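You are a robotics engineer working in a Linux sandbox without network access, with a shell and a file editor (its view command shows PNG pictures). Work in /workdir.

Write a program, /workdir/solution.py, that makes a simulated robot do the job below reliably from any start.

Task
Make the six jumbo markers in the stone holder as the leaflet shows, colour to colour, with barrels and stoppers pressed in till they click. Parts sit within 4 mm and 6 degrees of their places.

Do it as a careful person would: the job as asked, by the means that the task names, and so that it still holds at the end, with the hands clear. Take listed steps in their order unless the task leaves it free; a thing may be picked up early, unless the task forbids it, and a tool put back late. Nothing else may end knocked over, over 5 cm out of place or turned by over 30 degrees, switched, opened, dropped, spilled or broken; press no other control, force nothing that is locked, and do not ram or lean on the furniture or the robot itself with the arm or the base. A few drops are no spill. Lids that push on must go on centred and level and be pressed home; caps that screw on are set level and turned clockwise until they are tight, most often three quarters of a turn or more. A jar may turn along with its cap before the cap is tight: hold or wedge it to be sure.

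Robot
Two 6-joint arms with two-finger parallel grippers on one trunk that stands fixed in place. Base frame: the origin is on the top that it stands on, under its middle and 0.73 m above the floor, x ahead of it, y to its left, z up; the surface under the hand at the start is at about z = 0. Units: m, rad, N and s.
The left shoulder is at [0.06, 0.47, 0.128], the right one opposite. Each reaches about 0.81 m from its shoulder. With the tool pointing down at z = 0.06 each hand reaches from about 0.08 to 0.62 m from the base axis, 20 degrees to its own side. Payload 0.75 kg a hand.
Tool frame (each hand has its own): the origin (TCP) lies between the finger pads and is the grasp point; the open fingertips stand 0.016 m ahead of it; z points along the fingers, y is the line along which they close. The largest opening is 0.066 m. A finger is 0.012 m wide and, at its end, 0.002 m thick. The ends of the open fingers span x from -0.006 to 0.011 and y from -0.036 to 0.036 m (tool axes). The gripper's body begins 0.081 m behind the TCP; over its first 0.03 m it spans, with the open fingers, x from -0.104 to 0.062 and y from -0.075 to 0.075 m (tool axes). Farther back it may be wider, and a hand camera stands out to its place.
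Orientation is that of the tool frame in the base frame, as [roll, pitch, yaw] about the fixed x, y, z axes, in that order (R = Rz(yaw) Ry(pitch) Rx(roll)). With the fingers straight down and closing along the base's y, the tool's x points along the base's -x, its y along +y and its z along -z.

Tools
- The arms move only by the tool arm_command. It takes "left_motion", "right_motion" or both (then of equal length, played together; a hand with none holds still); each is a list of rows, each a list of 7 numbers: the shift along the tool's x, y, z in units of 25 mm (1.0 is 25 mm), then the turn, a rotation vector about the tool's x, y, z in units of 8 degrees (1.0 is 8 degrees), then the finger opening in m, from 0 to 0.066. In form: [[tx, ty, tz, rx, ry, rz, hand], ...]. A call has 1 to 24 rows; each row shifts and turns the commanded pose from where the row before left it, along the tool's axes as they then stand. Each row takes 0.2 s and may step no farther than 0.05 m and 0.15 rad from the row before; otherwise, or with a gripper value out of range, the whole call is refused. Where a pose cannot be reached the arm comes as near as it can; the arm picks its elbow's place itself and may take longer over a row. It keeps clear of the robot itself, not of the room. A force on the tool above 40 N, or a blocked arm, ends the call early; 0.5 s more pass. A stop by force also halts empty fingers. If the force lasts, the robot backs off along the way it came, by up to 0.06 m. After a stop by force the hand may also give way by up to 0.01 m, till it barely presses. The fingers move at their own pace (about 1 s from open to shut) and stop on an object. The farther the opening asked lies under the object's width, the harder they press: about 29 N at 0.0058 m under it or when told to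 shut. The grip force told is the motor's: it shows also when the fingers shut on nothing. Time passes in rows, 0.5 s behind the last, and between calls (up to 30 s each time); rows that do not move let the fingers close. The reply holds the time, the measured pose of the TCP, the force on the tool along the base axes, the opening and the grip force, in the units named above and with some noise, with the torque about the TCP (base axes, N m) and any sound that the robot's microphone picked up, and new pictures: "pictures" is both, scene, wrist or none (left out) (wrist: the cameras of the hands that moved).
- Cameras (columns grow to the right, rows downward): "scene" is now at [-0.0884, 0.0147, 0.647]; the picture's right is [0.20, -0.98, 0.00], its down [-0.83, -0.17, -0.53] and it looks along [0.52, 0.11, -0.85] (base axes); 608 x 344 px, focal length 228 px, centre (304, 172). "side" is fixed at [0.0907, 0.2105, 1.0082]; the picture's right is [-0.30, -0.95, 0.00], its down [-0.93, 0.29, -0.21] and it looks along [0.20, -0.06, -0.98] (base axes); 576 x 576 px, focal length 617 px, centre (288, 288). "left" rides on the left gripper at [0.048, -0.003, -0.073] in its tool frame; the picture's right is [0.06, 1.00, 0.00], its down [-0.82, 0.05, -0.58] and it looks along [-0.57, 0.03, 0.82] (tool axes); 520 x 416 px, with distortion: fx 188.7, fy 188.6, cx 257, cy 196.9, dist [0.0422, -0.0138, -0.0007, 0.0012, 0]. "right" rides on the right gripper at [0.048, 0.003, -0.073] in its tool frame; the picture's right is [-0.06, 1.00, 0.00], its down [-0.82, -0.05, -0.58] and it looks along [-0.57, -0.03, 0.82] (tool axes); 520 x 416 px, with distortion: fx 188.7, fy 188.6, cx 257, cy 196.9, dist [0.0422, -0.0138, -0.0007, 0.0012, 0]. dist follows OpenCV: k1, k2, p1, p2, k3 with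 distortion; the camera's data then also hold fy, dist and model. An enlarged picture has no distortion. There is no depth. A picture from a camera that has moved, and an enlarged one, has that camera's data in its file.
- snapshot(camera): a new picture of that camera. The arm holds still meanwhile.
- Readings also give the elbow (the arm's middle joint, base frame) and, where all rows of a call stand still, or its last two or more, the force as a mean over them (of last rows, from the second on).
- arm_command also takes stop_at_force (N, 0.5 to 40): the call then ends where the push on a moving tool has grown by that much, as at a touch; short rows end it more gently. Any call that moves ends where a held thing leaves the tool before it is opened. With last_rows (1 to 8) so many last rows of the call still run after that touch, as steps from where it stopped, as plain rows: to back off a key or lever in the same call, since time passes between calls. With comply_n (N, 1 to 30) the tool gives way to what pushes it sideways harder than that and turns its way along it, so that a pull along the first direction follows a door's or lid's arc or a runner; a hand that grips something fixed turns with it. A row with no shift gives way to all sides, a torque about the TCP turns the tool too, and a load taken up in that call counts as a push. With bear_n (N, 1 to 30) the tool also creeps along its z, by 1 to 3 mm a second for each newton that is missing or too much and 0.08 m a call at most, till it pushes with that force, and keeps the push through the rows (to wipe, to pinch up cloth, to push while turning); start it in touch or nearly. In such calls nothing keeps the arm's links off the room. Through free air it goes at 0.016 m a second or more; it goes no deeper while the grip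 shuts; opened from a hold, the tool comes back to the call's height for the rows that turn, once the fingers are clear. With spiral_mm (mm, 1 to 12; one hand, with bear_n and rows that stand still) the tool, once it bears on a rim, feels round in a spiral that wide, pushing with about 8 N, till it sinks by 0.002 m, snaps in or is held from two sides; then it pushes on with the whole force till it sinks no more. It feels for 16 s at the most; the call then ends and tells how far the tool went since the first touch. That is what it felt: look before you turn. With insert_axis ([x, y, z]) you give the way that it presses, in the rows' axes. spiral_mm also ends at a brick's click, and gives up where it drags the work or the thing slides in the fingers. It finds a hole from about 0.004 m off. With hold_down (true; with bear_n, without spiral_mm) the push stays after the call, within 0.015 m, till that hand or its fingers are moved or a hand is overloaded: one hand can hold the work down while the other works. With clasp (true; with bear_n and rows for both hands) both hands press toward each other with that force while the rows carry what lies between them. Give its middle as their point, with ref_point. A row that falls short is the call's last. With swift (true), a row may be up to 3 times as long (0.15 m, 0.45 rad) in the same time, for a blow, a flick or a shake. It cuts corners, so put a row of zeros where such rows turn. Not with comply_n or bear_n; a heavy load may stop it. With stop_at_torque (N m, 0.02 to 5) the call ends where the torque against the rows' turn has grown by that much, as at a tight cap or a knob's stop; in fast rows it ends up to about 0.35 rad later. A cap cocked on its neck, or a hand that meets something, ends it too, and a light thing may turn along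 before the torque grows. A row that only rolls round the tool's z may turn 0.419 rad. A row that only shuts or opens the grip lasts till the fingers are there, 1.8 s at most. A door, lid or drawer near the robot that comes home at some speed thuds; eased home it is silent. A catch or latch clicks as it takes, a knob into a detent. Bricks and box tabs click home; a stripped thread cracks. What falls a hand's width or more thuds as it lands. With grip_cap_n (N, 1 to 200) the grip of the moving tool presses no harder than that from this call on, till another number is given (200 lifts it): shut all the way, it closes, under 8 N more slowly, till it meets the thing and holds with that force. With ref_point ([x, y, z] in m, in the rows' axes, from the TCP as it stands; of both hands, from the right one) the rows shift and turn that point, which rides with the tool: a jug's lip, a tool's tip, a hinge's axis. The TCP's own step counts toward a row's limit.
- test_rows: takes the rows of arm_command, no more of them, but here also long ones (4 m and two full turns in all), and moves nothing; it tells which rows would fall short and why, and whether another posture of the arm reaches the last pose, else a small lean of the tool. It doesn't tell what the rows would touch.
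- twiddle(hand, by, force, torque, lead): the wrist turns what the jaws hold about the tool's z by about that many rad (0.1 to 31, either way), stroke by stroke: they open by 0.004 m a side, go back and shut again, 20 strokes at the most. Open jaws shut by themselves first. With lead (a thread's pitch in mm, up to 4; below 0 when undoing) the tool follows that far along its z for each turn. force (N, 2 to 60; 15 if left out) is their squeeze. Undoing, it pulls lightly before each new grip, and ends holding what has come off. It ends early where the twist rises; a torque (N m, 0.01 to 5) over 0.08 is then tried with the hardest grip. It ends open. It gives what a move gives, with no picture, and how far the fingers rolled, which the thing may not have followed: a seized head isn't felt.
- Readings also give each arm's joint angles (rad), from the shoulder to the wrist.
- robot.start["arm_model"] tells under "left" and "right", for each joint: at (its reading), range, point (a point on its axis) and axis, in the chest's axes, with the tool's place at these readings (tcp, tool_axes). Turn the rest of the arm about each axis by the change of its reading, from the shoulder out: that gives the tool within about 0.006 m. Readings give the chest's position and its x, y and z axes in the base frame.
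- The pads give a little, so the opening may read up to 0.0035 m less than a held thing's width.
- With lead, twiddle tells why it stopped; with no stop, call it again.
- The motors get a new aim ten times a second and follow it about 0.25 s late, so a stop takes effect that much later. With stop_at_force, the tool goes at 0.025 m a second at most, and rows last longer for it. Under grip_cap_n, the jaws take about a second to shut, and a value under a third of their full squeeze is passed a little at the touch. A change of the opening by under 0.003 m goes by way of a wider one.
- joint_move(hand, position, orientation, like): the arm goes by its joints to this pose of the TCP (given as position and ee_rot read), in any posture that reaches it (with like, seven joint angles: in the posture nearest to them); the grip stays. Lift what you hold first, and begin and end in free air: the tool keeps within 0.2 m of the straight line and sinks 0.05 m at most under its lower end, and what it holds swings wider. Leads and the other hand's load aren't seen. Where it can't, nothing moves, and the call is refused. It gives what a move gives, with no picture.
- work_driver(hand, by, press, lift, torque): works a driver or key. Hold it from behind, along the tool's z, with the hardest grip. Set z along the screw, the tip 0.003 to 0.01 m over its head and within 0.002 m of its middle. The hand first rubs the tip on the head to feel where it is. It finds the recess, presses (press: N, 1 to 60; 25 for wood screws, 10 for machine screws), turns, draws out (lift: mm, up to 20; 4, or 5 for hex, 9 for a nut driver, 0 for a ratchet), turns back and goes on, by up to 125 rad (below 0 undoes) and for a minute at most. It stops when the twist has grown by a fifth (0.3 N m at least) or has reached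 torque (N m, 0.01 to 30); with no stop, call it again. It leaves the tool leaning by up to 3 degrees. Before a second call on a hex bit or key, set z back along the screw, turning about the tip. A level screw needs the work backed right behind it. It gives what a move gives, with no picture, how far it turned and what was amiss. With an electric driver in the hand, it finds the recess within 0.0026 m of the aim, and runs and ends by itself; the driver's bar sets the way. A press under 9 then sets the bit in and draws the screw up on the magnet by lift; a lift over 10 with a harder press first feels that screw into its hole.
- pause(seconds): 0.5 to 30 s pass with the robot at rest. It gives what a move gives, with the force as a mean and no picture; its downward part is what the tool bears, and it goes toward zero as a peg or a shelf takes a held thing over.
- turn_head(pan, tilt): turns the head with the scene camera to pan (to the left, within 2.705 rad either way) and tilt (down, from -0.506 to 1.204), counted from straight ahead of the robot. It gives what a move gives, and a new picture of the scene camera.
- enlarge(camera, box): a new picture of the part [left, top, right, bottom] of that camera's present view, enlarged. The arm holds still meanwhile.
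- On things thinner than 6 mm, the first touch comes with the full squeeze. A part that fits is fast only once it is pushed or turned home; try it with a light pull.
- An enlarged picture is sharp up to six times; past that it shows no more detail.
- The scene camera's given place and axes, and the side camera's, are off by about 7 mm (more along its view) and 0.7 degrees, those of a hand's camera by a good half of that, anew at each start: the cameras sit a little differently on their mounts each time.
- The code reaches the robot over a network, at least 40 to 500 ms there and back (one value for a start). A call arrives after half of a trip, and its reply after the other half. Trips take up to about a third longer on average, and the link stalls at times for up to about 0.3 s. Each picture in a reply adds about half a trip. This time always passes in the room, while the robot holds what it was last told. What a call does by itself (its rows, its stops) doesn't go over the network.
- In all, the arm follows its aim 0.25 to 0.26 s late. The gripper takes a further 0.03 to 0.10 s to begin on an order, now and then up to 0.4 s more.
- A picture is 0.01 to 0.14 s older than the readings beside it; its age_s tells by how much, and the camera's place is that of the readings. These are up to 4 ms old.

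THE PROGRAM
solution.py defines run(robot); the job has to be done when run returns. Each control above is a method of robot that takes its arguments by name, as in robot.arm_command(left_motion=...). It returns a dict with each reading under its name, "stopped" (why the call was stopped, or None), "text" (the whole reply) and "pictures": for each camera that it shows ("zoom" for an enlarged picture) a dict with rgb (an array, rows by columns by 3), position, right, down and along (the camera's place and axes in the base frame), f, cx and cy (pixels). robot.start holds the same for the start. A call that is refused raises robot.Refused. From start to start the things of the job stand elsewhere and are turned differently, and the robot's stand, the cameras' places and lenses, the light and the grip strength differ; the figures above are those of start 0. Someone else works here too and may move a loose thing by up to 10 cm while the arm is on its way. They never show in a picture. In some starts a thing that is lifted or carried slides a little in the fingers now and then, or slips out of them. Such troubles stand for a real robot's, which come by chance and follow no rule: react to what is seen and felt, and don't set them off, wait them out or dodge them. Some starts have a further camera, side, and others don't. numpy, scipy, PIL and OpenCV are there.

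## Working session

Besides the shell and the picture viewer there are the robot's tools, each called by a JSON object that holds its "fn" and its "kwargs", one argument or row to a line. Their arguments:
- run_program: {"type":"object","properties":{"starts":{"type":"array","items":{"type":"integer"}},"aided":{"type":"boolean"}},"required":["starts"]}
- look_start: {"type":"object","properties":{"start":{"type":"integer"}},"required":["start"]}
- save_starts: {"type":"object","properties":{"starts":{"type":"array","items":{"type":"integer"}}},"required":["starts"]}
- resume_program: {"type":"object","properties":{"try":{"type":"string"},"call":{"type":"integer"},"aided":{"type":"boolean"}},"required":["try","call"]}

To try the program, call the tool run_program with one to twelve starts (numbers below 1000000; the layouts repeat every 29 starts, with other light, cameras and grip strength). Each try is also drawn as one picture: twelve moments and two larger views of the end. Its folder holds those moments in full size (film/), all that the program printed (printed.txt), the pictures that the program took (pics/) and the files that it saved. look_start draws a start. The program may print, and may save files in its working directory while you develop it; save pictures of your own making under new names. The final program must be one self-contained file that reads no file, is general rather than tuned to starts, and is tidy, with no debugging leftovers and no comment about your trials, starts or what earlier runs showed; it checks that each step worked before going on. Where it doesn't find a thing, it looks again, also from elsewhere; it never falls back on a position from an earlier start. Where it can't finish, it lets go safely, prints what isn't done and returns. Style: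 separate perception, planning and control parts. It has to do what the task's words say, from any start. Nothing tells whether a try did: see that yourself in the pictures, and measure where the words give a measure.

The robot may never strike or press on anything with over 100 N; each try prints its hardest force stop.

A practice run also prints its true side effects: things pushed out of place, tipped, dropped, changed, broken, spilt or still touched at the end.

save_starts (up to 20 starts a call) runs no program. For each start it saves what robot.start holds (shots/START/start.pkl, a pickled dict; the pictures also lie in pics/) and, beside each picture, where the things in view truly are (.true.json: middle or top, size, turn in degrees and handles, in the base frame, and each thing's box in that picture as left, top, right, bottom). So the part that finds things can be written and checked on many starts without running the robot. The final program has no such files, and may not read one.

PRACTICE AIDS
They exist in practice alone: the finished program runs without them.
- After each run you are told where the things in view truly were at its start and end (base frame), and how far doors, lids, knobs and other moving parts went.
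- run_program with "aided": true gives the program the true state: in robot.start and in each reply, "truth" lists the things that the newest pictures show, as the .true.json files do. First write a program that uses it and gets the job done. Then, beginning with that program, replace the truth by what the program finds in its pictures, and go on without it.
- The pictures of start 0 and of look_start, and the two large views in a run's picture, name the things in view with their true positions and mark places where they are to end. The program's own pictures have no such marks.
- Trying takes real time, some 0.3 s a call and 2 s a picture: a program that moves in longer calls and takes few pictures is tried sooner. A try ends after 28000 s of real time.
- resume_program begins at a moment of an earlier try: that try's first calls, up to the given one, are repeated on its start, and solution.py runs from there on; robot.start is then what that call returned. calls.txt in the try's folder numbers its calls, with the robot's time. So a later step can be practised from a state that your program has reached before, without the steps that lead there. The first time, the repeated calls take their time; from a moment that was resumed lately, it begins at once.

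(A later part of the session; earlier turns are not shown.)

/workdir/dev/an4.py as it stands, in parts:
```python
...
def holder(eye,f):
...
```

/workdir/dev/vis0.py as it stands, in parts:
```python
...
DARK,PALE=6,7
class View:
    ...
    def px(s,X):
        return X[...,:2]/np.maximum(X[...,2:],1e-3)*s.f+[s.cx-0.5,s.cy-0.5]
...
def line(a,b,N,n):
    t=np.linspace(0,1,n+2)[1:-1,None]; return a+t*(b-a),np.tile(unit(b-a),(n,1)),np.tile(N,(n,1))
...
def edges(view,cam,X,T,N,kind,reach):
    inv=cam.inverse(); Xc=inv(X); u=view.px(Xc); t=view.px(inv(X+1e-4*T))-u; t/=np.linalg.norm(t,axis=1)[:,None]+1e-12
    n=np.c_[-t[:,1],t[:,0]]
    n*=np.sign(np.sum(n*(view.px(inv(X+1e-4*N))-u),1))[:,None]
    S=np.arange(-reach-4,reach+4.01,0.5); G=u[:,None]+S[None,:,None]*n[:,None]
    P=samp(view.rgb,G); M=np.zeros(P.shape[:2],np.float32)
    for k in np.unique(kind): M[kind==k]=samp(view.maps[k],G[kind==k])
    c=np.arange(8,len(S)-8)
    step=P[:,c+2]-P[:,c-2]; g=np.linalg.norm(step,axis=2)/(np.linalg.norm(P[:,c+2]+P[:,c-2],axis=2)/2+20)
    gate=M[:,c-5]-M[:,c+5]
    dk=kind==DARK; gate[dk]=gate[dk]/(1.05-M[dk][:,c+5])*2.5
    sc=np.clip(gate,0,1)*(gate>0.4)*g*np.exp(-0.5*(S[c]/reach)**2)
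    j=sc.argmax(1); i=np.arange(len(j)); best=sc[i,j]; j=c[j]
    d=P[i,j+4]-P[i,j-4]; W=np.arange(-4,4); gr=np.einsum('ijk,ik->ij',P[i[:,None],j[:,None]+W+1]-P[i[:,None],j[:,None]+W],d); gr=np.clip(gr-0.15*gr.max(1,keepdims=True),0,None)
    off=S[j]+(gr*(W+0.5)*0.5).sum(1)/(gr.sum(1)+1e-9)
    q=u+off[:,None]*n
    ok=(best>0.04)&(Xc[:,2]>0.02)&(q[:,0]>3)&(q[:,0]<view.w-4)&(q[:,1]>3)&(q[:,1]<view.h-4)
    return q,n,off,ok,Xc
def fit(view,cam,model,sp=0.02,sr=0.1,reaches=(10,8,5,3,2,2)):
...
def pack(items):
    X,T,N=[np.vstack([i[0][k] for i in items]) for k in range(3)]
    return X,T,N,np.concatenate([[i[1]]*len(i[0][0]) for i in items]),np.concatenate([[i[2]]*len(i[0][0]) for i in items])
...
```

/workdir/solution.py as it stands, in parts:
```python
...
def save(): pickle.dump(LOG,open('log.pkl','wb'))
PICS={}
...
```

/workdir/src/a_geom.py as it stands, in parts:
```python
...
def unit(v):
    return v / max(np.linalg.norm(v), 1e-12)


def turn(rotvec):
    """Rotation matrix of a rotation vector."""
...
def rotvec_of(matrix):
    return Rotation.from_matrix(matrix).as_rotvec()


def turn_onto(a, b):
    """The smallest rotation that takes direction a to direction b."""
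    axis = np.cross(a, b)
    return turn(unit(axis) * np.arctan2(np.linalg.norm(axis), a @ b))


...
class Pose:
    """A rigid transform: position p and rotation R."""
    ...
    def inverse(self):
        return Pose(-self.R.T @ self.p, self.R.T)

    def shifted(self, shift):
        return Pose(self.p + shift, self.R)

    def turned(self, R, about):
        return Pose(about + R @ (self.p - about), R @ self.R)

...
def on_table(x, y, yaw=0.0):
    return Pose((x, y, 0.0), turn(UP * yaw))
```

View /workdir/dev/m1.png

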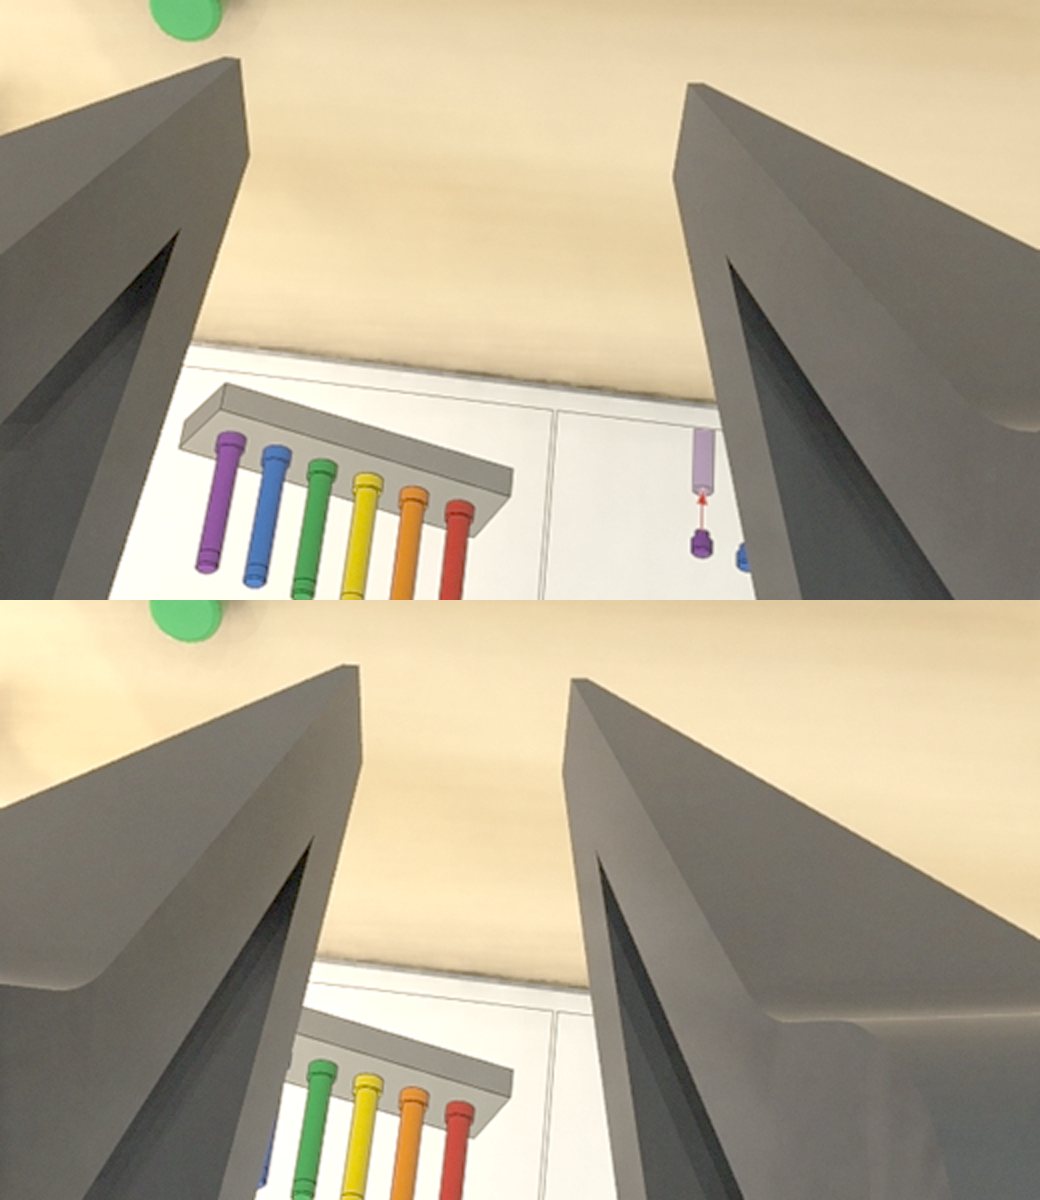

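```bash
cd /workdir; cat > dev/an6.py <<'E'
exec(open('/workdir/dev/vis0.py').read())
import pickle; from PIL import Image
from scipy.optimize import least_squares
np.set_printoptions(precision=2, suppress=True, linewidth=200)
P=pickle.load(open('runs/006_start0/pics.pkl','rb'))
V=[(View(P[n]),P[n]['w'],Pose(P[n]['p'],P[n]['R']).inverse()@View(P[n]).pose) for n in ('f66_z','f40_z','f19_z')]
print(V[0][2].p*1000, V[0][2].R)
obs={'A':[[(44,126.5),(415,146)],[(119.5,129.5),(344,142)],[(178.5,133),(286,140)]],
     'B':[[(53,175),(404.5,191)],[(124.5,178),(336.5,189)],[(180.5,182),(281.5,186)]],
     'D':[[(36,126),(423,146.5)],[(111,129),(352,142)],[(170,132.5),(294,140)]]}
def pr(v,cam,x,s,w): return v.px(cam.inverse()(np.array([x[0],s*(w/2+x[1]),x[2]])+[0,x[3],0]))
for k,o in obs.items():
    r=least_squares(lambda x:np.concatenate([pr(v,cam,x,s,w)-o[i][j] for i,(v,w,cam) in enumerate(V) for j,s in enumerate((-1,1))]),[0,0,0.016,0])
    print(k,r.x*1000,abs(r.fun).max())
# lines: outer edge and inner long edge
def lineres(x,pts):
    out=[]
    for i,(v,w,cam) in enumerate(V):
        for j,s in enumerate((-1,1)):
            a=pr(v,cam,np.r_[x[0],x[1],0.025,x[4]],s,w); b=pr(v,cam,np.r_[x[2],x[3],0.0,x[4]],s,w); n=unit(np.array([a[1]-b[1],b[0]-a[0]]))
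            out+=[(np.array(p)-a)@n for p in pts[i][j]]
    return out
outer=[[[(35,126),(0,136)],[(424,147),(519,187)]],[[(110,129),(0,168)],[(352,142),(519,225)]],[[(169,133),(0,204)],[(294,140),(518,269)]]]
inner=[[[(53,175),(12,274)],[(404.5,191),(426,273)]],[[(124.5,178),(93,274)],[(336.5,189),(353,269)]],[[(180.5,182),(157,274)],[(281.5,186),(293,274)]]]
for pts in (outer,inner):
    r=least_squares(lineres,[0.005,0.002,0.01,0.01,0],args=(pts,)); print(r.x*1000,abs(r.fun).max())
E
python3 dev/an6.py
```

```text
[ 46.73  -3.23 -72.24] [[ 0.06 -0.82 -0.57]
 [ 1.    0.05  0.03]
 [-0.   -0.57  0.82]]
A [ 1.64  0.1  20.21 -4.95] 1.4827171599117719
B [-7.94 -0.03 19.92 -4.85] 1.3541656719747834
D [ 1.58  1.59 20.4  -4.96] 1.3158411106904282
[ 1.09 -1.25  5.41 10.8  -5.  ] 0.5394150251073526
[ -5.78  -0.65 -16.05   2.27  -4.86] 1.3298400769006529
```

```bash
cd /workdir; cat > dev/an7.py <<'E'
exec(open('/workdir/dev/vis0.py').read())
import pickle; from PIL import Image
np.set_printoptions(precision=2, suppress=True, linewidth=200)
class VD(View):
    def __init__(s,pic): super().__init__(pic); s.d=pic['dist']
    def px(s,X):
        u=X[...,:2]/np.maximum(X[...,2:],1e-3); x,y=u[...,0],u[...,1]; r2=x*x+y*y; k1,k2,p1,p2,_=s.d; k=1+k1*r2+k2*r2*r2
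        return np.stack([x*k+2*p1*x*y+p2*(r2+2*x*x),y*k+p1*(r2+2*y*y)+2*p2*x*y],-1)*s.f+[s.cx-0.5,s.cy-0.5]
def fingers(w):
    it=[]
    for s in (-1,1):
        Q=lambda x,y,z: np.array([x,s*(w/2+y),z])
        A,B,D=Q(.0048,0,.016),Q(-.0048,0,.016),Q(.0048,.0015,.016); C=Q(-.0130,.0022,-.004); E=Q(.0085,.0108,-.004)
        it+=[(line(A,B,np.array([0,-s,0.]),8),DARK,'a'),(line(B,C,np.array([0,-s,0.]),16),DARK,'b'),(line(D,E,np.array([0,s,1.]),16),DARK,'c')]
    return pack(it)
res={'left':[],'right':[]}
for s in range(40):
    d=pickle.load(open(f'shots/{s}/start.pkl','rb'))
    for side in res:
        v=VD(d['pictures'][side]); T=Pose(d[side+'_position'],Rotation.from_euler('xyz',d[side+'_ee_rot']).as_matrix()); cam0=T.inverse()@v.pose
        F=fingers(d[side+'_grip_width']); X,Tn,N=F[:3]
        g=np.arange(-0.014,0.0141,0.001); D=np.array([(a,b,c) for a in g for b in g for c in g[::2]])
        def look(P):
            u=np.round(v.px((P[None]-cam0.p-D[:,None])@cam0.R)).astype(int); return np.log(1.03-v.maps[DARK][np.clip(u[...,1],0,v.h-1),np.clip(u[...,0],0,v.w-1)])
        sc=np.clip(look(X+0.001*N)-look(X-0.001*N),-1,0.7).sum(1)
        cam,info=fit(v,cam0.shifted(D[sc.argmax()]),lambda e,f:F,sr=0.002,reaches=(3,2,2))
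        res[side].append(np.r_[(cam.p-cam0.p)*1000,cam0.p*1000,len(info['r']),np.median(abs(info['r']))])
for k,r in res.items():
    r=np.array(r); print(k,'mean',r.mean(0),'sd',r.std(0),'min',r.min(0),'max',r.max(0)); print(r[:3])
E
python3 dev/an7.py
```

```text
left mean [ -2.84   0.56  -1.25  47.6   -2.93 -72.46  80.     0.14] sd [3.29 2.31 4.47 0.71 0.63 0.28 0.   0.03] min [ -8.93  -3.66 -10.31  46.44  -4.12 -72.92  80.     0.08] max [  4.87   5.26   9.    48.74  -1.65 -71.41  80.     0.22]
[[  3.76   4.66  -4.98  46.44  -2.86 -72.03  80.     0.08]
 [ -5.51   5.26   0.12  48.64  -3.38 -72.72  80.     0.13]
 [ -3.81  -1.93  -5.8   48.74  -2.99 -72.51  80.     0.16]]
right mean [ -2.96   0.25  -0.36  47.67   2.81 -73.7   80.     0.14] sd [2.76 2.72 3.44 0.54 0.54 0.16 0.   0.03] min [ -8.38  -7.27  -9.28  46.69   1.94 -74.05  80.     0.09] max [  5.5    6.16   7.43  48.8    3.74 -73.4   80.     0.22]
[[ -3.94   3.    -1.23  47.     2.96 -73.83  80.     0.14]
 [ -0.5   -1.19  -3.97  48.11   2.24 -73.5   80.     0.14]
 [ -4.18   3.02   1.72  48.17   2.38 -73.64  80.     0.16]]
```

```bash
cd /workdir
cat > src/b_model.py <<'E'
# ======================================================================================
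# The things of the job
# ======================================================================================

COLOURS = ("red", "orange", "yellow", "green", "blue", "purple")
DARK, PALE = 6, 7  # kinds of outline beside the six paints: darker inside, greyer inside
OWN = -1           # stands for the paint of the part itself


@dataclass(frozen=True)
class Piece:
    """A convex solid of revolution: (radius, height) corners from the top down."""
    corners: tuple
    look: int = OWN
    ends: tuple = (True, True)  # whether its top and bottom rims show as outlines


@dataclass(frozen=True)
class Shape:
    """A part's form, with heights counted from its top."""
    name: str
    length: float
    radius: float
    pieces: tuple
    bore: float = 0.0


CAP = Shape("cap", 0.012, 0.0119, (Piece(((0.0119, 0.0), (0.0119, -0.012))),), bore=0.0069)
BARREL = Shape("barrel", 0.130, 0.0095, (Piece(((0.0095, 0.0), (0.0095, -0.100))),), bore=0.0069)
CORE = Shape("ink core", 0.085, 0.006, (
    Piece(((0.005, 0.0), (0.0058, -0.001), (0.0058, -0.020))),
    Piece(((0.006, -0.020), (0.006, -0.065)), PALE, (False, False)),
    Piece(((0.0058, -0.065), (0.0058, -0.084), (0.005, -0.085)), OWN, (False, True))))
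STOPPER = Shape("stopper", 0.021, 0.0095, (
    Piece(((0.008, 0.0), (0.0095, -0.0015), (0.0095, -0.012))),
    Piece(((0.0065, -0.012), (0.0065, -0.021)), OWN, (False, True))))


@dataclass(eq=False)
class Block:
    """The holder or a rack: a box on the table with a grid of holes in its top."""
    name: str
    size: tuple
    holes: np.ndarray
    hole_radius: float
    pose: Pose = None

    def hole(self, index, height=None):
        return self.pose(np.r_[self.holes[index], self.size[2] if height is None else height])


@dataclass(eq=False)
class Part:
    """A cap, barrel, core or stopper. Its pose is that of its top, with z up along it."""
    shape: Shape
    colour: int
    block: Block = None   # the block that it stands in; without one, local is in the base frame
    hole: int = None
    local: Pose = None    # None while it is held or has not been found

    @property
    def name(self):
        return f"{COLOURS[self.colour]} {self.shape.name}"

    @property
    def pose(self):
        return self.block.pose @ self.local if self.block else self.local

    def stand_in(self, block, hole, top):
        self.block, self.hole, self.local = block, hole, Pose(np.r_[block.holes[hole], top])


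def grid(columns, rows, pitch):
    return np.array([((i - (columns - 1) / 2) * pitch, (j - (rows - 1) / 2) * pitch)
                     for j in range(rows) for i in range(columns)])


CAP_TOP = 0.052
RACKED_TOP = {BARREL: 0.136, CORE: 0.089}


class World:
    """What is known of where everything is."""

    def __init__(self):
        self.holder = Block("holder", (0.27, 0.08, 0.04), grid(6, 1, 0.042), 0.0)
        self.racks = {BARREL: Block("barrel rack", (0.144, 0.096, 0.036), grid(3, 2, 0.048), 0.007),
                      CORE: Block("core rack", (0.144, 0.192, 0.026), grid(3, 4, 0.048), 0.007)}
        self.parts = {(shape, colour): Part(shape, colour)
                      for shape in (CAP, BARREL, CORE, STOPPER) for colour in range(6)}

    @property
    def blocks(self):
        return [self.holder, *self.racks.values()]

    def located(self):
        return [part for part in self.parts.values() if part.local is not None]

    def free_holes(self, block):
        taken = {part.hole for part in self.located() if part.block is block}
        return [i for i in range(len(block.holes)) if i not in taken]


E
cat > src/c_vision.py <<'E'
# ======================================================================================
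# Perception: fitting outlines to pictures
# ======================================================================================

# Lowest hue, highest hue and least saturation of each paint.
PAINTS = ((-12, 16, 0.70), (17, 32, 0.77), (37, 62, 0.70),
          (80, 145, 0.48), (210, 243, 0.48), (255, 320, 0.50))
TIP = 0.016  # how far the fingertips stand ahead of the grip's origin


def soft(x, width):
    return np.clip(x / width + 0.5, 0.0, 1.0)


class View:
    """An undistorted picture, its camera, and how much each pixel looks like each kind."""

    def __init__(self, picture):
        self.rgb = picture["rgb"].astype(np.float32)
        self.height, self.width = self.rgb.shape[:2]
        self.f = picture["f"]
        self.centre = np.array([picture["cx"], picture["cy"]]) - 0.5
        axes = np.column_stack([picture["right"], picture["down"], picture["along"]])
        self.stated = Pose(picture["position"], Rotation.from_matrix(axes).as_matrix())
        hsv = cv2.cvtColor(cv2.GaussianBlur(self.rgb, (0, 0), 0.7) / 255, cv2.COLOR_RGB2HSV)
        hue, saturation, value = cv2.split(hsv)
        maps = [soft((high - low) / 2 - np.abs((hue - (low + high) / 2 + 180) % 360 - 180), 3)
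                * soft(saturation - least, 0.08) * soft(value - 0.055, 0.03)
                for low, high, least in PAINTS]
        self.maps = np.array(maps + [value, soft(0.33 - saturation, 0.1)], np.float32)
        self.masked = np.zeros(self.rgb.shape[:2], np.uint8)  # pixels that the fingers cover

    def pixels(self, camera, points):
        local = (points - camera.p) @ camera.R
        return local[..., :2] / np.maximum(local[..., 2:], 1e-3) * self.f + self.centre

    def inside(self, pixels, margin=3):
        return ((pixels > margin) & (pixels < np.array([self.width, self.height]) - 1 - margin)).all(-1)

    def lookup(self, image, pixels, layer=None):
        column = np.clip(np.rint(pixels[..., 0]), 0, self.width - 1).astype(int)
        row = np.clip(np.rint(pixels[..., 1]), 0, self.height - 1).astype(int)
        return image[row, column] if layer is None else image[layer, row, column]

    def shows(self, camera, points):
        pixels = self.pixels(camera, points)
        ahead = (points - camera.p) @ camera.axis > 0.02
        return ahead & self.inside(pixels) & (self.lookup(self.masked, pixels) == 0)

    def at_height(self, camera, pixels, height):
        """Where the rays through these pixels meet a level plane."""
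        rays = np.c_[(np.atleast_2d(pixels) - self.centre) / self.f, np.ones(len(np.atleast_2d(pixels)))]
        rays = rays @ camera.R.T
        return camera.p + rays * ((height - camera.p[2]) / np.minimum(rays[:, 2:], -1e-3))


class Outline:
    """Points on expected edges, with tangents, outward directions, kinds and owners."""

    def __init__(self, strokes=()):
        strokes = [s for s in strokes if len(s[0])]
        self.points, self.tangents, self.outward = (
            np.vstack([s[i] for s in strokes]) if strokes else np.zeros((0, 3)) for i in range(3))
        counts = [len(s[0]) for s in strokes]
        self.kinds = np.repeat([s[3] for s in strokes], counts).astype(int)
        self.owners = np.repeat(np.array([s[4] for s in strokes], object), counts)

    def __len__(self):
        return len(self.points)

    def __getitem__(self, which):
        chosen = Outline()
        for name, values in vars(self).items():
            setattr(chosen, name, values[which])
        return chosen


def arc(centre, e1, e2, radius, start, end, count):
    angles = (start + (np.arange(count) + 0.5) / max(count, 1) * (end - start))[:, None]
    radial = np.cos(angles) * e1 + np.sin(angles) * e2
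    return centre + radius * radial, np.cos(angles) * e2 - np.sin(angles) * e1, radial


def segment(a, b, outward, count):
    steps = ((np.arange(count) + 0.5) / max(count, 1))[:, None]
    return a + steps * (b - a), np.tile(unit(b - a), (count, 1)), np.tile(outward, (count, 1))


def part_strokes(part, pose, eye, f):
    """The silhouette of a part seen from eye, and the rim of its bore."""
    axis, toward = pose.axis, eye - pose.p
    eye_height = toward @ axis
    eye_radius = max(np.linalg.norm(toward - eye_height * axis), 1e-6)
    e1 = unit(toward - eye_height * axis)
    e2 = np.cross(axis, e1)
    density = min(f / np.linalg.norm(toward) / 3.0, 900.0)
    strokes = []
    for piece in part.shape.pieces:
        kind = part.colour if piece.look == OWN else piece.look
        corners = piece.corners
        limits = [np.pi if eye_height > corners[0][1] else 0.0]  # each face shows up to this angle
        for (r0, z0), (r1, z1) in zip(corners, corners[1:]):
            slope = (r1 - r0) / (z0 - z1)
            limit = np.arccos(np.clip((r0 - slope * (eye_height - z0)) / eye_radius, -1, 1))
            limits.append(limit)
            if 0.2 < limit < np.pi - 0.2:
                seen = (z0 - z1) * eye_radius / np.linalg.norm(toward - axis * (z0 + z1) / 2)
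                for side in (1, -1):
                    radial = np.cos(limit) * e1 + side * np.sin(limit) * e2
                    strokes.append((*segment(pose.p + r0 * radial + z0 * axis, pose.p + r1 * radial + z1 * axis,
                                             radial, int(min(seen * density, 45))), kind, part))
        limits.append(np.pi if eye_height < corners[-1][1] else 0.0)
        for i, (radius, height) in enumerate(corners):
            if (i == 0 and not piece.ends[0]) or (i == len(corners) - 1 and not piece.ends[1]):
                continue
            count = int(round(abs(limits[i] - limits[i + 1]) * max(radius * density, 3.0)))
            for side in (1, -1):
                strokes.append((*arc(pose.p + height * axis, e1, side * e2, radius,
                                     limits[i], limits[i + 1], count), kind, part))
    if part.shape.bore and eye_height > 0.25 * eye_radius:
        count = max(12, int(2 * np.pi * part.shape.bore * density))
        strokes.append((*arc(pose.p, e1, e2, part.shape.bore, 0, 2 * np.pi, count), DARK, part))
    return strokes


def block_strokes(block, free_holes, eye, f):
    """The far edges of the grey holder, or the empty holes of a wooden rack."""
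    pose = block.pose
    if block.hole_radius:
        return [(*arc(block.hole(i), pose.R[:, 0], pose.R[:, 1], block.hole_radius, 0, 2 * np.pi, 16), DARK, block)
                for i in free_holes]
    corners = pose(np.array([(-1, -1, 2), (1, -1, 2), (1, 1, 2), (-1, 1, 2)]) * block.size / 2)
    strokes = []
    for a, b in zip(corners, np.roll(corners, -1, 0)):
        outward = unit(np.cross(b - a, UP))
        if (eye - a) @ outward < 0:
            strokes.append((*segment(a, b, outward, int(np.linalg.norm(b - a) / 0.005)), PALE, block))
    return strokes


def finger_strokes(opening):
    """The edges of both fingertips in the grip's frame."""
    strokes = []
    for side in (-1, 1):
        near, far, back, outer, outer_back = (
            np.array([x, side * (opening / 2 + y), TIP + z]) for x, y, z in (
                (0.0048, 0.0, 0.0), (-0.0048, 0.0, 0.0), (-0.0130, 0.0022, -0.02),
                (0.0048, 0.0015, 0.0), (0.0085, 0.0108, -0.02)))
        inward = np.array([0.0, -side, 0.0])
        strokes += [(*segment(near, far, inward, 12), DARK, None), (*segment(far, back, inward, 20), DARK, None),
                    (*segment(outer, outer_back, UP - inward, 24), DARK, None)]
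    return strokes


def mask_fingers(view, mount, opening):
    """Mark the pixels that the fingers cover; mount is the camera's pose in the grip's frame."""
    for side in (-1, 1):
        corners = np.array([(x, side * (opening / 2 + y), TIP + z) for x, y, z in (
            (0.006, -0.001, 0.001), (-0.006, -0.001, 0.001), (0.006, 0.003, 0.001), (-0.03, 0.003, -0.06),
            (0.017, 0.032, -0.055), (0.017, 0.09, -0.055), (-0.03, 0.09, -0.06))])
        cv2.fillConvexPoly(view.masked, cv2.convexHull(view.pixels(mount, corners).astype(np.int32)), 1)


def hidden(points, eye, solids, blocks=()):
    """Which points lie behind or within one of the (shape, pose) solids or the blocks."""
    covered = np.zeros(len(points), bool)
    for shape, pose in solids:
        start = (eye - pose.p) @ pose.R
        rays = (points - eye) @ pose.R
        for piece in shape.pieces:
            radius = max(r for r, _ in piece.corners) - 0.0004
            top, bottom = piece.corners[0][1] - 0.0015, piece.corners[-1][1] + 0.001
            a = np.maximum((rays[:, :2] ** 2).sum(1), 1e-12)
            b = rays[:, :2] @ start[:2]
            root = np.sqrt(np.maximum(b * b - a * (start[:2] @ start[:2] - radius ** 2), 0.0))
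            levels = (np.array([[top], [bottom]]) - start[2]) / (rays[:, 2] + 1e-12)
            enter = np.maximum((-b - root) / a, levels.min(0))
            leave = np.minimum((-b + root) / a, levels.max(0))
            covered |= (enter < leave) & (enter < 1.0) & (leave > 0.0)
    for block in blocks:
        half = np.array(block.size) / 2
        start = (eye - block.pose.p) @ block.pose.R - UP * half[2]
        rays = (points - eye) @ block.pose.R + 1e-12
        faces = np.array([(half - 0.0005 - start) / rays, (0.0005 - half - start) / rays])
        enter, leave = faces.min(0).max(1), faces.max(0).min(1)
        covered |= (enter < leave) & (enter < 1.0) & (leave > 0.0)
    return covered


def sample(image, pixels):
    pixels = pixels.astype(np.float32)
    return cv2.remap(image, pixels[..., 0], pixels[..., 1], cv2.INTER_LINEAR, borderMode=cv2.BORDER_REPLICATE)


def find_edges(view, camera, outline, reach):
    """Search across each outline point for its edge: the pixel found, the normal and whether it was found."""
    expected = view.pixels(camera, outline.points)
    along = view.pixels(camera, outline.points + 1e-4 * outline.tangents) - expected
    normals = np.c_[-along[:, 1], along[:, 0]] / (np.linalg.norm(along, axis=1, keepdims=True) + 1e-12)
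    outward = view.pixels(camera, outline.points + 1e-4 * outline.outward) - expected
    normals *= np.where((normals * outward).sum(1, keepdims=True) < 0, -1.0, 1.0)
    offsets = np.arange(-reach - 4, reach + 4.01, 0.5)
    rungs = expected[:, None] + offsets[None, :, None] * normals[:, None]
    colours = sample(view.rgb, rungs)
    likeness = np.zeros(colours.shape[:2], np.float32)
    for kind in np.unique(outline.kinds):
        likeness[outline.kinds == kind] = sample(view.maps[kind], rungs[outline.kinds == kind])

    middle = np.arange(8, len(offsets) - 8)
    before, after = colours[:, middle - 2], colours[:, middle + 2]
    contrast = np.linalg.norm(after - before, axis=2) / (np.linalg.norm(after + before, axis=2) / 2 + 20)
    inner, outer = likeness[:, middle - 5], likeness[:, middle + 5]
    fitting = np.where((outline.kinds == DARK)[:, None], 2.5 * (outer - inner) / (outer + 0.05), inner - outer)
    score = np.minimum(fitting, 1) * (fitting > 0.4) * contrast * np.exp(-0.5 * (offsets[middle] / reach) ** 2)
    best = middle[score.argmax(1)]

    rows, window = np.arange(len(best))[:, None], best[:, None] + np.arange(-4, 5)
    profile = colours[rows, window]
    slopes = np.einsum("ijk,ik->ij", np.diff(profile, axis=1), profile[:, -1] - profile[:, 0])
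    slopes = np.maximum(slopes - 0.15 * slopes.max(1, keepdims=True), 0)
    shift = offsets[best] + slopes @ (np.arange(-4, 4) + 0.5) * 0.5 / (slopes.sum(1) + 1e-9)
    found = expected + shift[:, None] * normals
    return found, normals, (score.max(1) > 0.04) & view.inside(found)


@dataclass
class Fit:
    """A camera pose that lays an outline on a picture's edges."""
    camera: Pose
    outline: Outline
    matched: np.ndarray      # per outline point: its edge was found where the pose puts it
    spread: np.ndarray = field(default_factory=lambda: np.eye(6))  # covariance of shift and turn

    def count(self, owner=None):
        return int(self.matched.sum() if owner is None else self.matched[self.outline.owners == owner].sum())

    def share(self, owner=None):
        expected = len(self.outline) if owner is None else (self.outline.owners == owner).sum()
        return self.count(owner) / max(expected, 1)


def fit_camera(view, camera, outline_from, slack, pivot=None, prior=None, reaches=(8, 5, 3, 2, 2)):
    """Move the camera until outline_from(camera) lies on the picture's edges.

    slack is how far (m, then rad about the pivot) the result is expected to lie from the prior pose.
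    """
    prior = prior or camera
    pivot = camera.p if pivot is None else pivot
    stiffness = 1.0 / np.repeat(slack, 6 // len(slack)) ** 2
    for reach in reaches:
        outline = outline_from(camera)
        if len(outline) < 8:
            return Fit(camera, outline, np.zeros(len(outline), bool))
        found, normals, valid = find_edges(view, camera, outline, reach)
        for _ in range(4):
            misses = ((found - view.pixels(camera, outline.points)) * normals).sum(1)
            local = (outline.points - camera.p) @ camera.R
            gradient = np.c_[normals, -(normals * local[:, :2]).sum(1) / local[:, 2]] * view.f / local[:, 2:]
            gradient = gradient @ camera.R.T
            jacobian = -np.c_[gradient, np.cross(outline.points - pivot, gradient)]
            weights = valid / (1 + (misses / (0.2 * reach)) ** 2) / 0.6 ** 2
            back = prior @ camera.inverse()
            pull = np.r_[back(pivot) - pivot, rotvec_of(back.R)]
            normal = jacobian.T @ (jacobian * weights[:, None]) + np.diag(stiffness)
            step = np.linalg.solve(normal, jacobian.T @ (weights * misses) + stiffness * pull)
            camera = camera.turned(turn(step[3:]), pivot).shifted(step[:3])
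    return Fit(camera, outline, valid & (np.abs(misses) < 1.0), np.linalg.inv(normal))


def best_shift(view, camera, outline, shifts, depth=0.003):
    """Of these shifts of the camera, the one that puts most paint inside the outline and least outside."""
    outline = outline[outline.kinds < DARK]
    outline = outline[::max(1, len(outline) // 150)]
    if not len(outline):
        return camera
    paints = np.array([cv2.blur(layer, (3, 3)) for layer in view.maps[:DARK]])
    score = np.zeros(len(shifts))
    for sign in (1, -1):
        pixels = view.pixels(camera, (outline.points - sign * depth * outline.outward)[None] - shifts[:, None])
        score += sign * (view.lookup(paints, pixels, outline.kinds[None]) * view.inside(pixels)).sum(1)
    return camera.shifted(shifts[np.argmax(score - 20 * np.linalg.norm(shifts, axis=1))])


def lattice(*spans_and_steps):
    axes = [np.arange(-round(span / step), round(span / step) + 1) * step for span, step in spans_and_steps]
    return np.stack(np.meshgrid(*axes, indexing="ij"), -1).reshape(-1, len(axes))


def world_outline(view, world, things, camera, also_hiding=()):
    """The visible outline of these parts and blocks."""
    strokes = []
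    for thing in things:
        if isinstance(thing, Block):
            strokes += block_strokes(thing, world.free_holes(thing), camera.p, view.f)
        elif view.inside(view.pixels(camera, thing.pose.p), -250):
            strokes += part_strokes(thing, thing.pose, camera.p, view.f)
    outline = Outline(strokes)
    outline = outline[view.shows(camera, outline.points)]
    solids = [(part.shape, part.pose) for part in world.located()] + list(also_hiding)
    return outline[~hidden(outline.points, camera.p, solids, [b for b in world.blocks if b.pose])]


def fit_mount(view, stated, opening):
    """The camera's pose in the grip's frame, from the fingertips in its picture."""
    outline = Outline(finger_strokes(opening))
    shifts = lattice((0.016, 0.001), (0.012, 0.001), (0.018, 0.002))
    light = np.log(view.maps[DARK] + 0.03)
    few = outline[::3]
    outside, inside = (view.lookup(light, view.pixels(stated, (few.points + d * few.outward)[None] - shifts[:, None]))
                       for d in (0.001, -0.001))
    start = stated.shifted(shifts[np.argmax(np.clip(outside - inside, -1, 0.7).sum(1))])
    return fit_camera(view, start, lambda camera: outline[view.shows(camera, outline.points)],
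                      (0.02, 0.002), reaches=(6, 4, 3, 2))


def fit_part(view, camera, part, pose, slack, visible=None, reaches=(12, 8, 5, 3, 2, 2)):
    """Fit one part's pose, starting from pose, in the frame in which the camera is given."""
    def outline_from(moved):
        outline = Outline(part_strokes(part, pose, moved.p, view.f))
        keep = view.inside(view.pixels(moved, outline.points))
        keep &= ~hidden(outline.points, moved.p, [(part.shape, pose)])
        if visible:
            keep &= visible((camera @ moved.inverse())(outline.points))
        return outline[keep]

    span = min(2 * slack[0], 0.014)
    start = best_shift(view, camera, outline_from(camera), lattice(*[(span, span / 6)] * 3), 0.0015)
    fit = fit_camera(view, start, outline_from, slack, pose.p, camera, reaches)
    moved = camera @ fit.camera.inverse() @ pose
    return Pose(moved.p, turn_onto(pose.axis, moved.axis) @ pose.R), fit


E
cat > src/e_arm.py <<'E'
# ======================================================================================
# Control: one arm
# ======================================================================================

MOVING_JOINTS = [0, 1, 3, 4, 5, 6]
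FRICTION = np.array([0.002, 0.012, 0.009, 0.004, 0.004, 0.004])  # rad by which a joint trails its aim
FULLY_OPEN = 0.066


class Chain:
    """An arm's kinematics in the base frame, as its readings count them."""

    def __init__(self, start, side):
        model = start["arm_model"][side]
        chest = Pose(start["chest position"], np.transpose(start["chest axes"]))
        self.at = np.array(model["at"])[MOVING_JOINTS]
        self.range = np.array(model["range"])[MOVING_JOINTS]
        self.points = chest(np.array(model["point"])[MOVING_JOINTS])
        self.axes = np.array([unit(chest.R @ a) for a in np.array(model["axis"])[MOVING_JOINTS]])
        self.tool = chest @ Pose(model["tcp"], Rotation.from_matrix(np.transpose(model["tool_axes"])).as_matrix())

    def frames(self, joints):
        """The tool's pose, and a point on and the direction of each joint's axis."""
        R, shift, points, axes = np.eye(3), np.zeros(3), [], []
        for point, axis, angle in zip(self.points, self.axes, joints - self.at):
            points.append(R @ point + shift)
            axes.append(R @ axis)
            R = R @ turn(axis * angle)
            shift = points[-1] - R @ point
        return Pose(shift, R) @ self.tool, np.array(points), np.array(axes)

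    def forward(self, joints):
        return self.frames(joints)[0]

    def jacobian(self, joints):
        tool, points, axes = self.frames(joints)
        return np.vstack([np.cross(axes, tool.p - points).T, axes.T])

    def inverse(self, pose, joints):
        joints = np.array(joints, float)
        for _ in range(25):
            tool = self.forward(joints)
            error = np.r_[pose.p - tool.p, rotvec_of(pose.R @ tool.R.T)]
            if np.abs(error).max() < 1e-5:
                break
            jacobian = self.jacobian(joints)
            step = np.linalg.solve(jacobian.T @ jacobian + 1e-6 * np.eye(6), jacobian.T @ error)
            joints += step * min(1.0, 0.4 / np.abs(step).max())
        return joints


def between(a, b, share):
    return Pose(a.p + share * (b.p - a.p), turn(share * rotvec_of(b.R @ a.R.T)) @ a.R)


def line(a, b, stride=0.035):
    """Poses from a (left out) to b, no farther apart than one row may step."""
    angle = np.linalg.norm(rotvec_of(b.R @ a.R.T))
    count = int(max(1, np.ceil(np.linalg.norm(b.p - a.p) / stride), np.ceil(angle / 0.13)))
    return [between(a, b, (i + 1) / count) for i in range(count)]


class Arm:
    """Moves one arm. All its poses are those of the TCP as the readings count them."""

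    def __init__(self, robot, side):
        self.robot, self.side = robot, side
        self.chain = Chain(robot.start, side)
        self.read(robot.start)
        self.aim = self.pose       # where the rows have left the commanded pose
        self.grip = FULLY_OPEN     # the opening that is asked for

    def read(self, reply):
        self.reply = reply
        self.pose = Pose(reply[f"{self.side}_position"],
                         Rotation.from_euler("xyz", reply[f"{self.side}_ee_rot"]).as_matrix())
        self.joints = np.array(reply[f"{self.side}_joint angles"])[MOVING_JOINTS]
        self.force = np.array(reply[f"{self.side}_ft_force"])
        self.opening = reply[f"{self.side}_grip_width"]

    def command(self, aims, **options):
        """Lead the commanded pose through these aims; return why it was stopped, or None."""
        rows = []
        for aim in aims:
            for pose in line(self.aim, aim, 0.048):
                step = self.aim.inverse() @ pose
                rows.append([*map(float, step.p / 0.025), *map(float, rotvec_of(step.R) / np.radians(8)), self.grip])
                self.aim = pose
        for first in range(0, len(rows), 24):
            self.read(self.robot.arm_command(**{f"{self.side}_motion": rows[first:first + 24]}, **options))
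            trace(self, rows, options)
            if self.reply["stopped"]:
                self.aim = self.pose
                return self.reply["stopped"]
        return None

    def set_grip(self, opening, **options):
        self.grip = float(opening)
        return self.command([self.aim], **options)

    def travel(self, *poses, stride=0.035):
        """Go through these poses in straight lines, to within the joints' friction."""
        aims = []
        for pose in poses:
            aims += line(aims[-1] if aims else self.aim, pose, stride)
        return self.command(aims)

    def senses(self, pose, onward):
        """The joints at this pose, and which way each turns when the tool goes on by onward."""
        joints = self.chain.inverse(pose, self.joints)
        return joints, np.where(self.chain.inverse(pose.shifted(onward), joints) < joints, -1.0, 1.0)

    def settle(self, pose, onward, tolerance=0.0004, point=(0.0, 0.0, 0.0)):
        """Bring the tool's point exactly to pose, with each joint's friction taken up for the move onward."""
        joints, senses = self.senses(pose, onward)
        lead = senses * FRICTION
        for _ in range(5):
            behind = joints + lead - senses * (2 * FRICTION + 0.006)
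            aims = line(self.aim, self.chain.forward(behind), 0.02)
            if self.command(aims + aims[-1:] + [self.chain.forward(joints + lead)] * 2):
                return False
            miss = self.pose(point) - pose(point)
            along = miss @ unit(onward)
            if np.linalg.norm(miss - along * unit(onward)) < tolerance and abs(along) < 3 * tolerance:
                return True
            lead = lead + joints - self.chain.inverse(self.pose, joints)
        return True

    def advance(self, shift, stride=0.008, **options):
        """Go on in a straight line from the present pose, keeping the joints' lead over it."""
        joints = self.chain.inverse(self.pose, self.joints)
        lead = self.chain.inverse(self.aim, joints) - joints
        aims = []
        for pose in line(self.pose, self.pose.shifted(shift), stride):
            joints = self.chain.inverse(pose, joints)
            aims.append(self.chain.forward(joints + lead))
        return self.command(aims, **options)


E
cat > dev/dbg.py <<'E'
import pickle
from PIL import Image
np.set_printoptions(precision=2, suppress=True, linewidth=200)
LOG=[]; PICS={}; VERB=[1]
def trace(arm,rows,options):
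    r=arm.reply; LOG.append(dict(side=arm.side,aim=(arm.aim.p,arm.aim.R),opt=options,n=len(rows),r={k:v for k,v in r.items() if k not in('pictures',)}))
    extra=[l for l in r['text'].split('\n') if not l.startswith(('time','left_','right_','chest','head','left joints','right joints'))]
    if VERB[0]: print(f"   [{arm.side[0]} t={r['time']:.1f} n={len(rows)} p={arm.pose.p*1000} e={(arm.pose.p-arm.aim.p)*1000} f={arm.force} w={arm.opening*1000:.1f} gf={r[arm.side+'_gripper_force']}]",options or '',r['stopped'] or '',*extra)
def keep(name,pic,**kw):
    PICS[name]=dict(pic,**kw); Image.fromarray(pic['rgb']).save(name+'.png')
def saveall(): pickle.dump(LOG,open('log.pkl','wb')); pickle.dump(PICS,open('pics.pkl','wb'))
def draw(view,fits,k=2):
    im=cv2.resize(view.rgb.astype(np.uint8),None,fx=k,fy=k,interpolation=cv2.INTER_CUBIC)
    for f in fits:
        for u,m in zip(view.pixels(f.camera,f.outline.points),f.matched):
            if np.abs(u).max()<1e4: cv2.circle(im,tuple(((u+0.5)*k).astype(int)),1,(255,255,255) if m else (255,0,255),-1)
    return im
def toolR(head,tilt):
    c,s=np.cos(head),np.sin(head); z=np.array([c*np.sin(tilt),s*np.sin(tilt),-np.cos(tilt)]); y=np.array([-s,c,0]); return np.column_stack([np.cross(y,z),y,z])
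def truth_world(truth):
    w=World(); T={t['name']:t for t in truth}; h=T['stone marker holder']
    w.holder.pose=on_table(*h['centre'][:2],np.radians(h['yaw']))
    for c in range(6): w.parts[CAP,c].stand_in(w.holder,c,CAP_TOP)
    for shape,nm,slots in ((BARREL,'marker barrel',{4:3,0:4,2:5,1:0,5:1,3:2}),(CORE,'ink core',{2:6,4:7,0:8,5:9,3:10,1:11})):
        rack=w.racks[shape]; est=[]
        for c,i in slots.items():
            t=T.get(f'{COLOURS[c]} {nm}')
            if t: yaw=np.radians(t['yaw']); est.append(np.array(t['centre'][:2])-turn(UP*yaw)[:2,:2]@rack.holes[i])
            w.parts[shape,c].stand_in(rack,i,RACKED_TOP[shape])
        rack.pose=on_table(*np.mean(est,0),yaw)
    for c in range(6):
        t=T.get(f'{COLOURS[c]} end stopper')
        if t: w.parts[STOPPER,c].local=Pose([*t['centre'][:2],0.021])
    return w
E
cat > dev/load.py <<'E'
import glob as _g
for _f in sorted(_g.glob('/workdir/src/*.py'))+['/workdir/dev/dbg.py']: exec(compile(open(_f).read(),_f,'exec'))
E
cat > dev/an8.py <<'E'
exec(open('/workdir/dev/load.py').read())
import json,time
P=pickle.load(open('runs/006_start0/pics.pkl','rb'))
w=truth_world(json.load(open('shots/0/pics/000_side.true.json'))['things'])
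ims=[]
for n,shape in (('b1_z',BARREL),('b2_z',BARREL),('s_barrels',BARREL),('s_cores',CORE)):
    t0=time.time(); v=View(P[n]); rack=w.racks[shape]; things=[rack]+[w.parts[shape,c] for c in range(6)]
    of=lambda cam: world_outline(v,w,things,cam)
    cam=best_shift(v,v.stated,of(v.stated),lattice((0.024,0.002),(0.024,0.002),(0.02,0.005)))
    f=fit_camera(v,cam,of,(0.02,0.1),prior=v.stated)
    print(n,f.count(),f.share(),(f.camera.p-v.stated.p)*1000,np.degrees(rotvec_of(f.camera.R@v.stated.R.T)),time.time()-t0)
    ims.append(cv2.resize(draw(v,[f]),(900,620)))
Image.fromarray(np.vstack([np.hstack(ims[:2]),np.hstack(ims[2:])])).save('dev/m1.png')
for n in P:
    if 'p' in P[n] and n.endswith('_z'):
        v=View(P[n]); st=Pose(P[n]['p'],P[n]['R']).inverse()@v.stated; f=fit_mount(v,st,P[n]['w']); print(n,st.p*1000,f.camera.p*1000,f.share())
E
python3 dev/an8.py
```

```text
b1_z 605 0.7515527950310559 [-7.71  4.93  0.93] [-0.37 -0.91  0.94] 0.8202946186065674
b2_z 505 0.6376262626262627 [-8.1   5.41  0.78] [-0.3  -0.92  0.95] 0.5455632209777832
s_barrels 351 0.9140625 [ 5.53  4.61 -0.44] [0.03 0.62 0.05] 0.48261570930480957
s_cores 330 0.8208955223880597 [ 5.11  4.77 -3.22] [ 0.35  0.53 -0.05] 0.523167610168457
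b1_z [ 47.47  -2.53 -71.59] [ 50.18   2.06 -77.37] 1.0
b2_z [ 46.88  -2.77 -71.99] [ 50.31   1.94 -77.57] 0.9711538461538461
h0_z [ 46.76  -2.24 -72.53] [ 50.3    1.76 -77.62] 0.9553571428571429
h1_z [ 47.34  -1.91 -72.19] [ 50.42   1.78 -77.48] 0.9910714285714286
h2_z [ 47.2   -2.98 -71.7 ] [ 50.15   1.73 -77.43] 1.0
h3_z [ 47.95  -1.92 -72.53] [ 50.32   1.76 -77.35] 0.9910714285714286
h4_z [ 47.65  -2.02 -71.98] [ 50.23   1.83 -77.4 ] 0.9553571428571429
h5_z [ 47.55  -1.88 -72.16] [ 50.24   1.79 -77.43] 0.9642857142857143
h6_z [ 47.53  -2.1  -72.08] [ 50.31   1.77 -77.4 ] 0.9196428571428571
h7_z [ 47.38  -1.97 -72.16] [ 50.31   1.84 -77.4 ] 1.0
h8_z [ 46.53  -3.14 -72.07] [ 50.2    1.69 -77.4 ] 1.0
f66_z [ 46.73  -3.23 -72.24] [ 49.84   1.7  -76.6 ] 1.0
f40_z [ 46.73  -3.13 -72.14] [ 50.52   1.69 -77.87] 0.9642857142857143
f19_z [ 46.73  -3.13 -72.14] [ 49.91   1.8  -76.58] 1.0
f0_z [ 46.73  -3.13 -72.14] [ 26.27   0.88 -25.74] 0.7676767676767676
```

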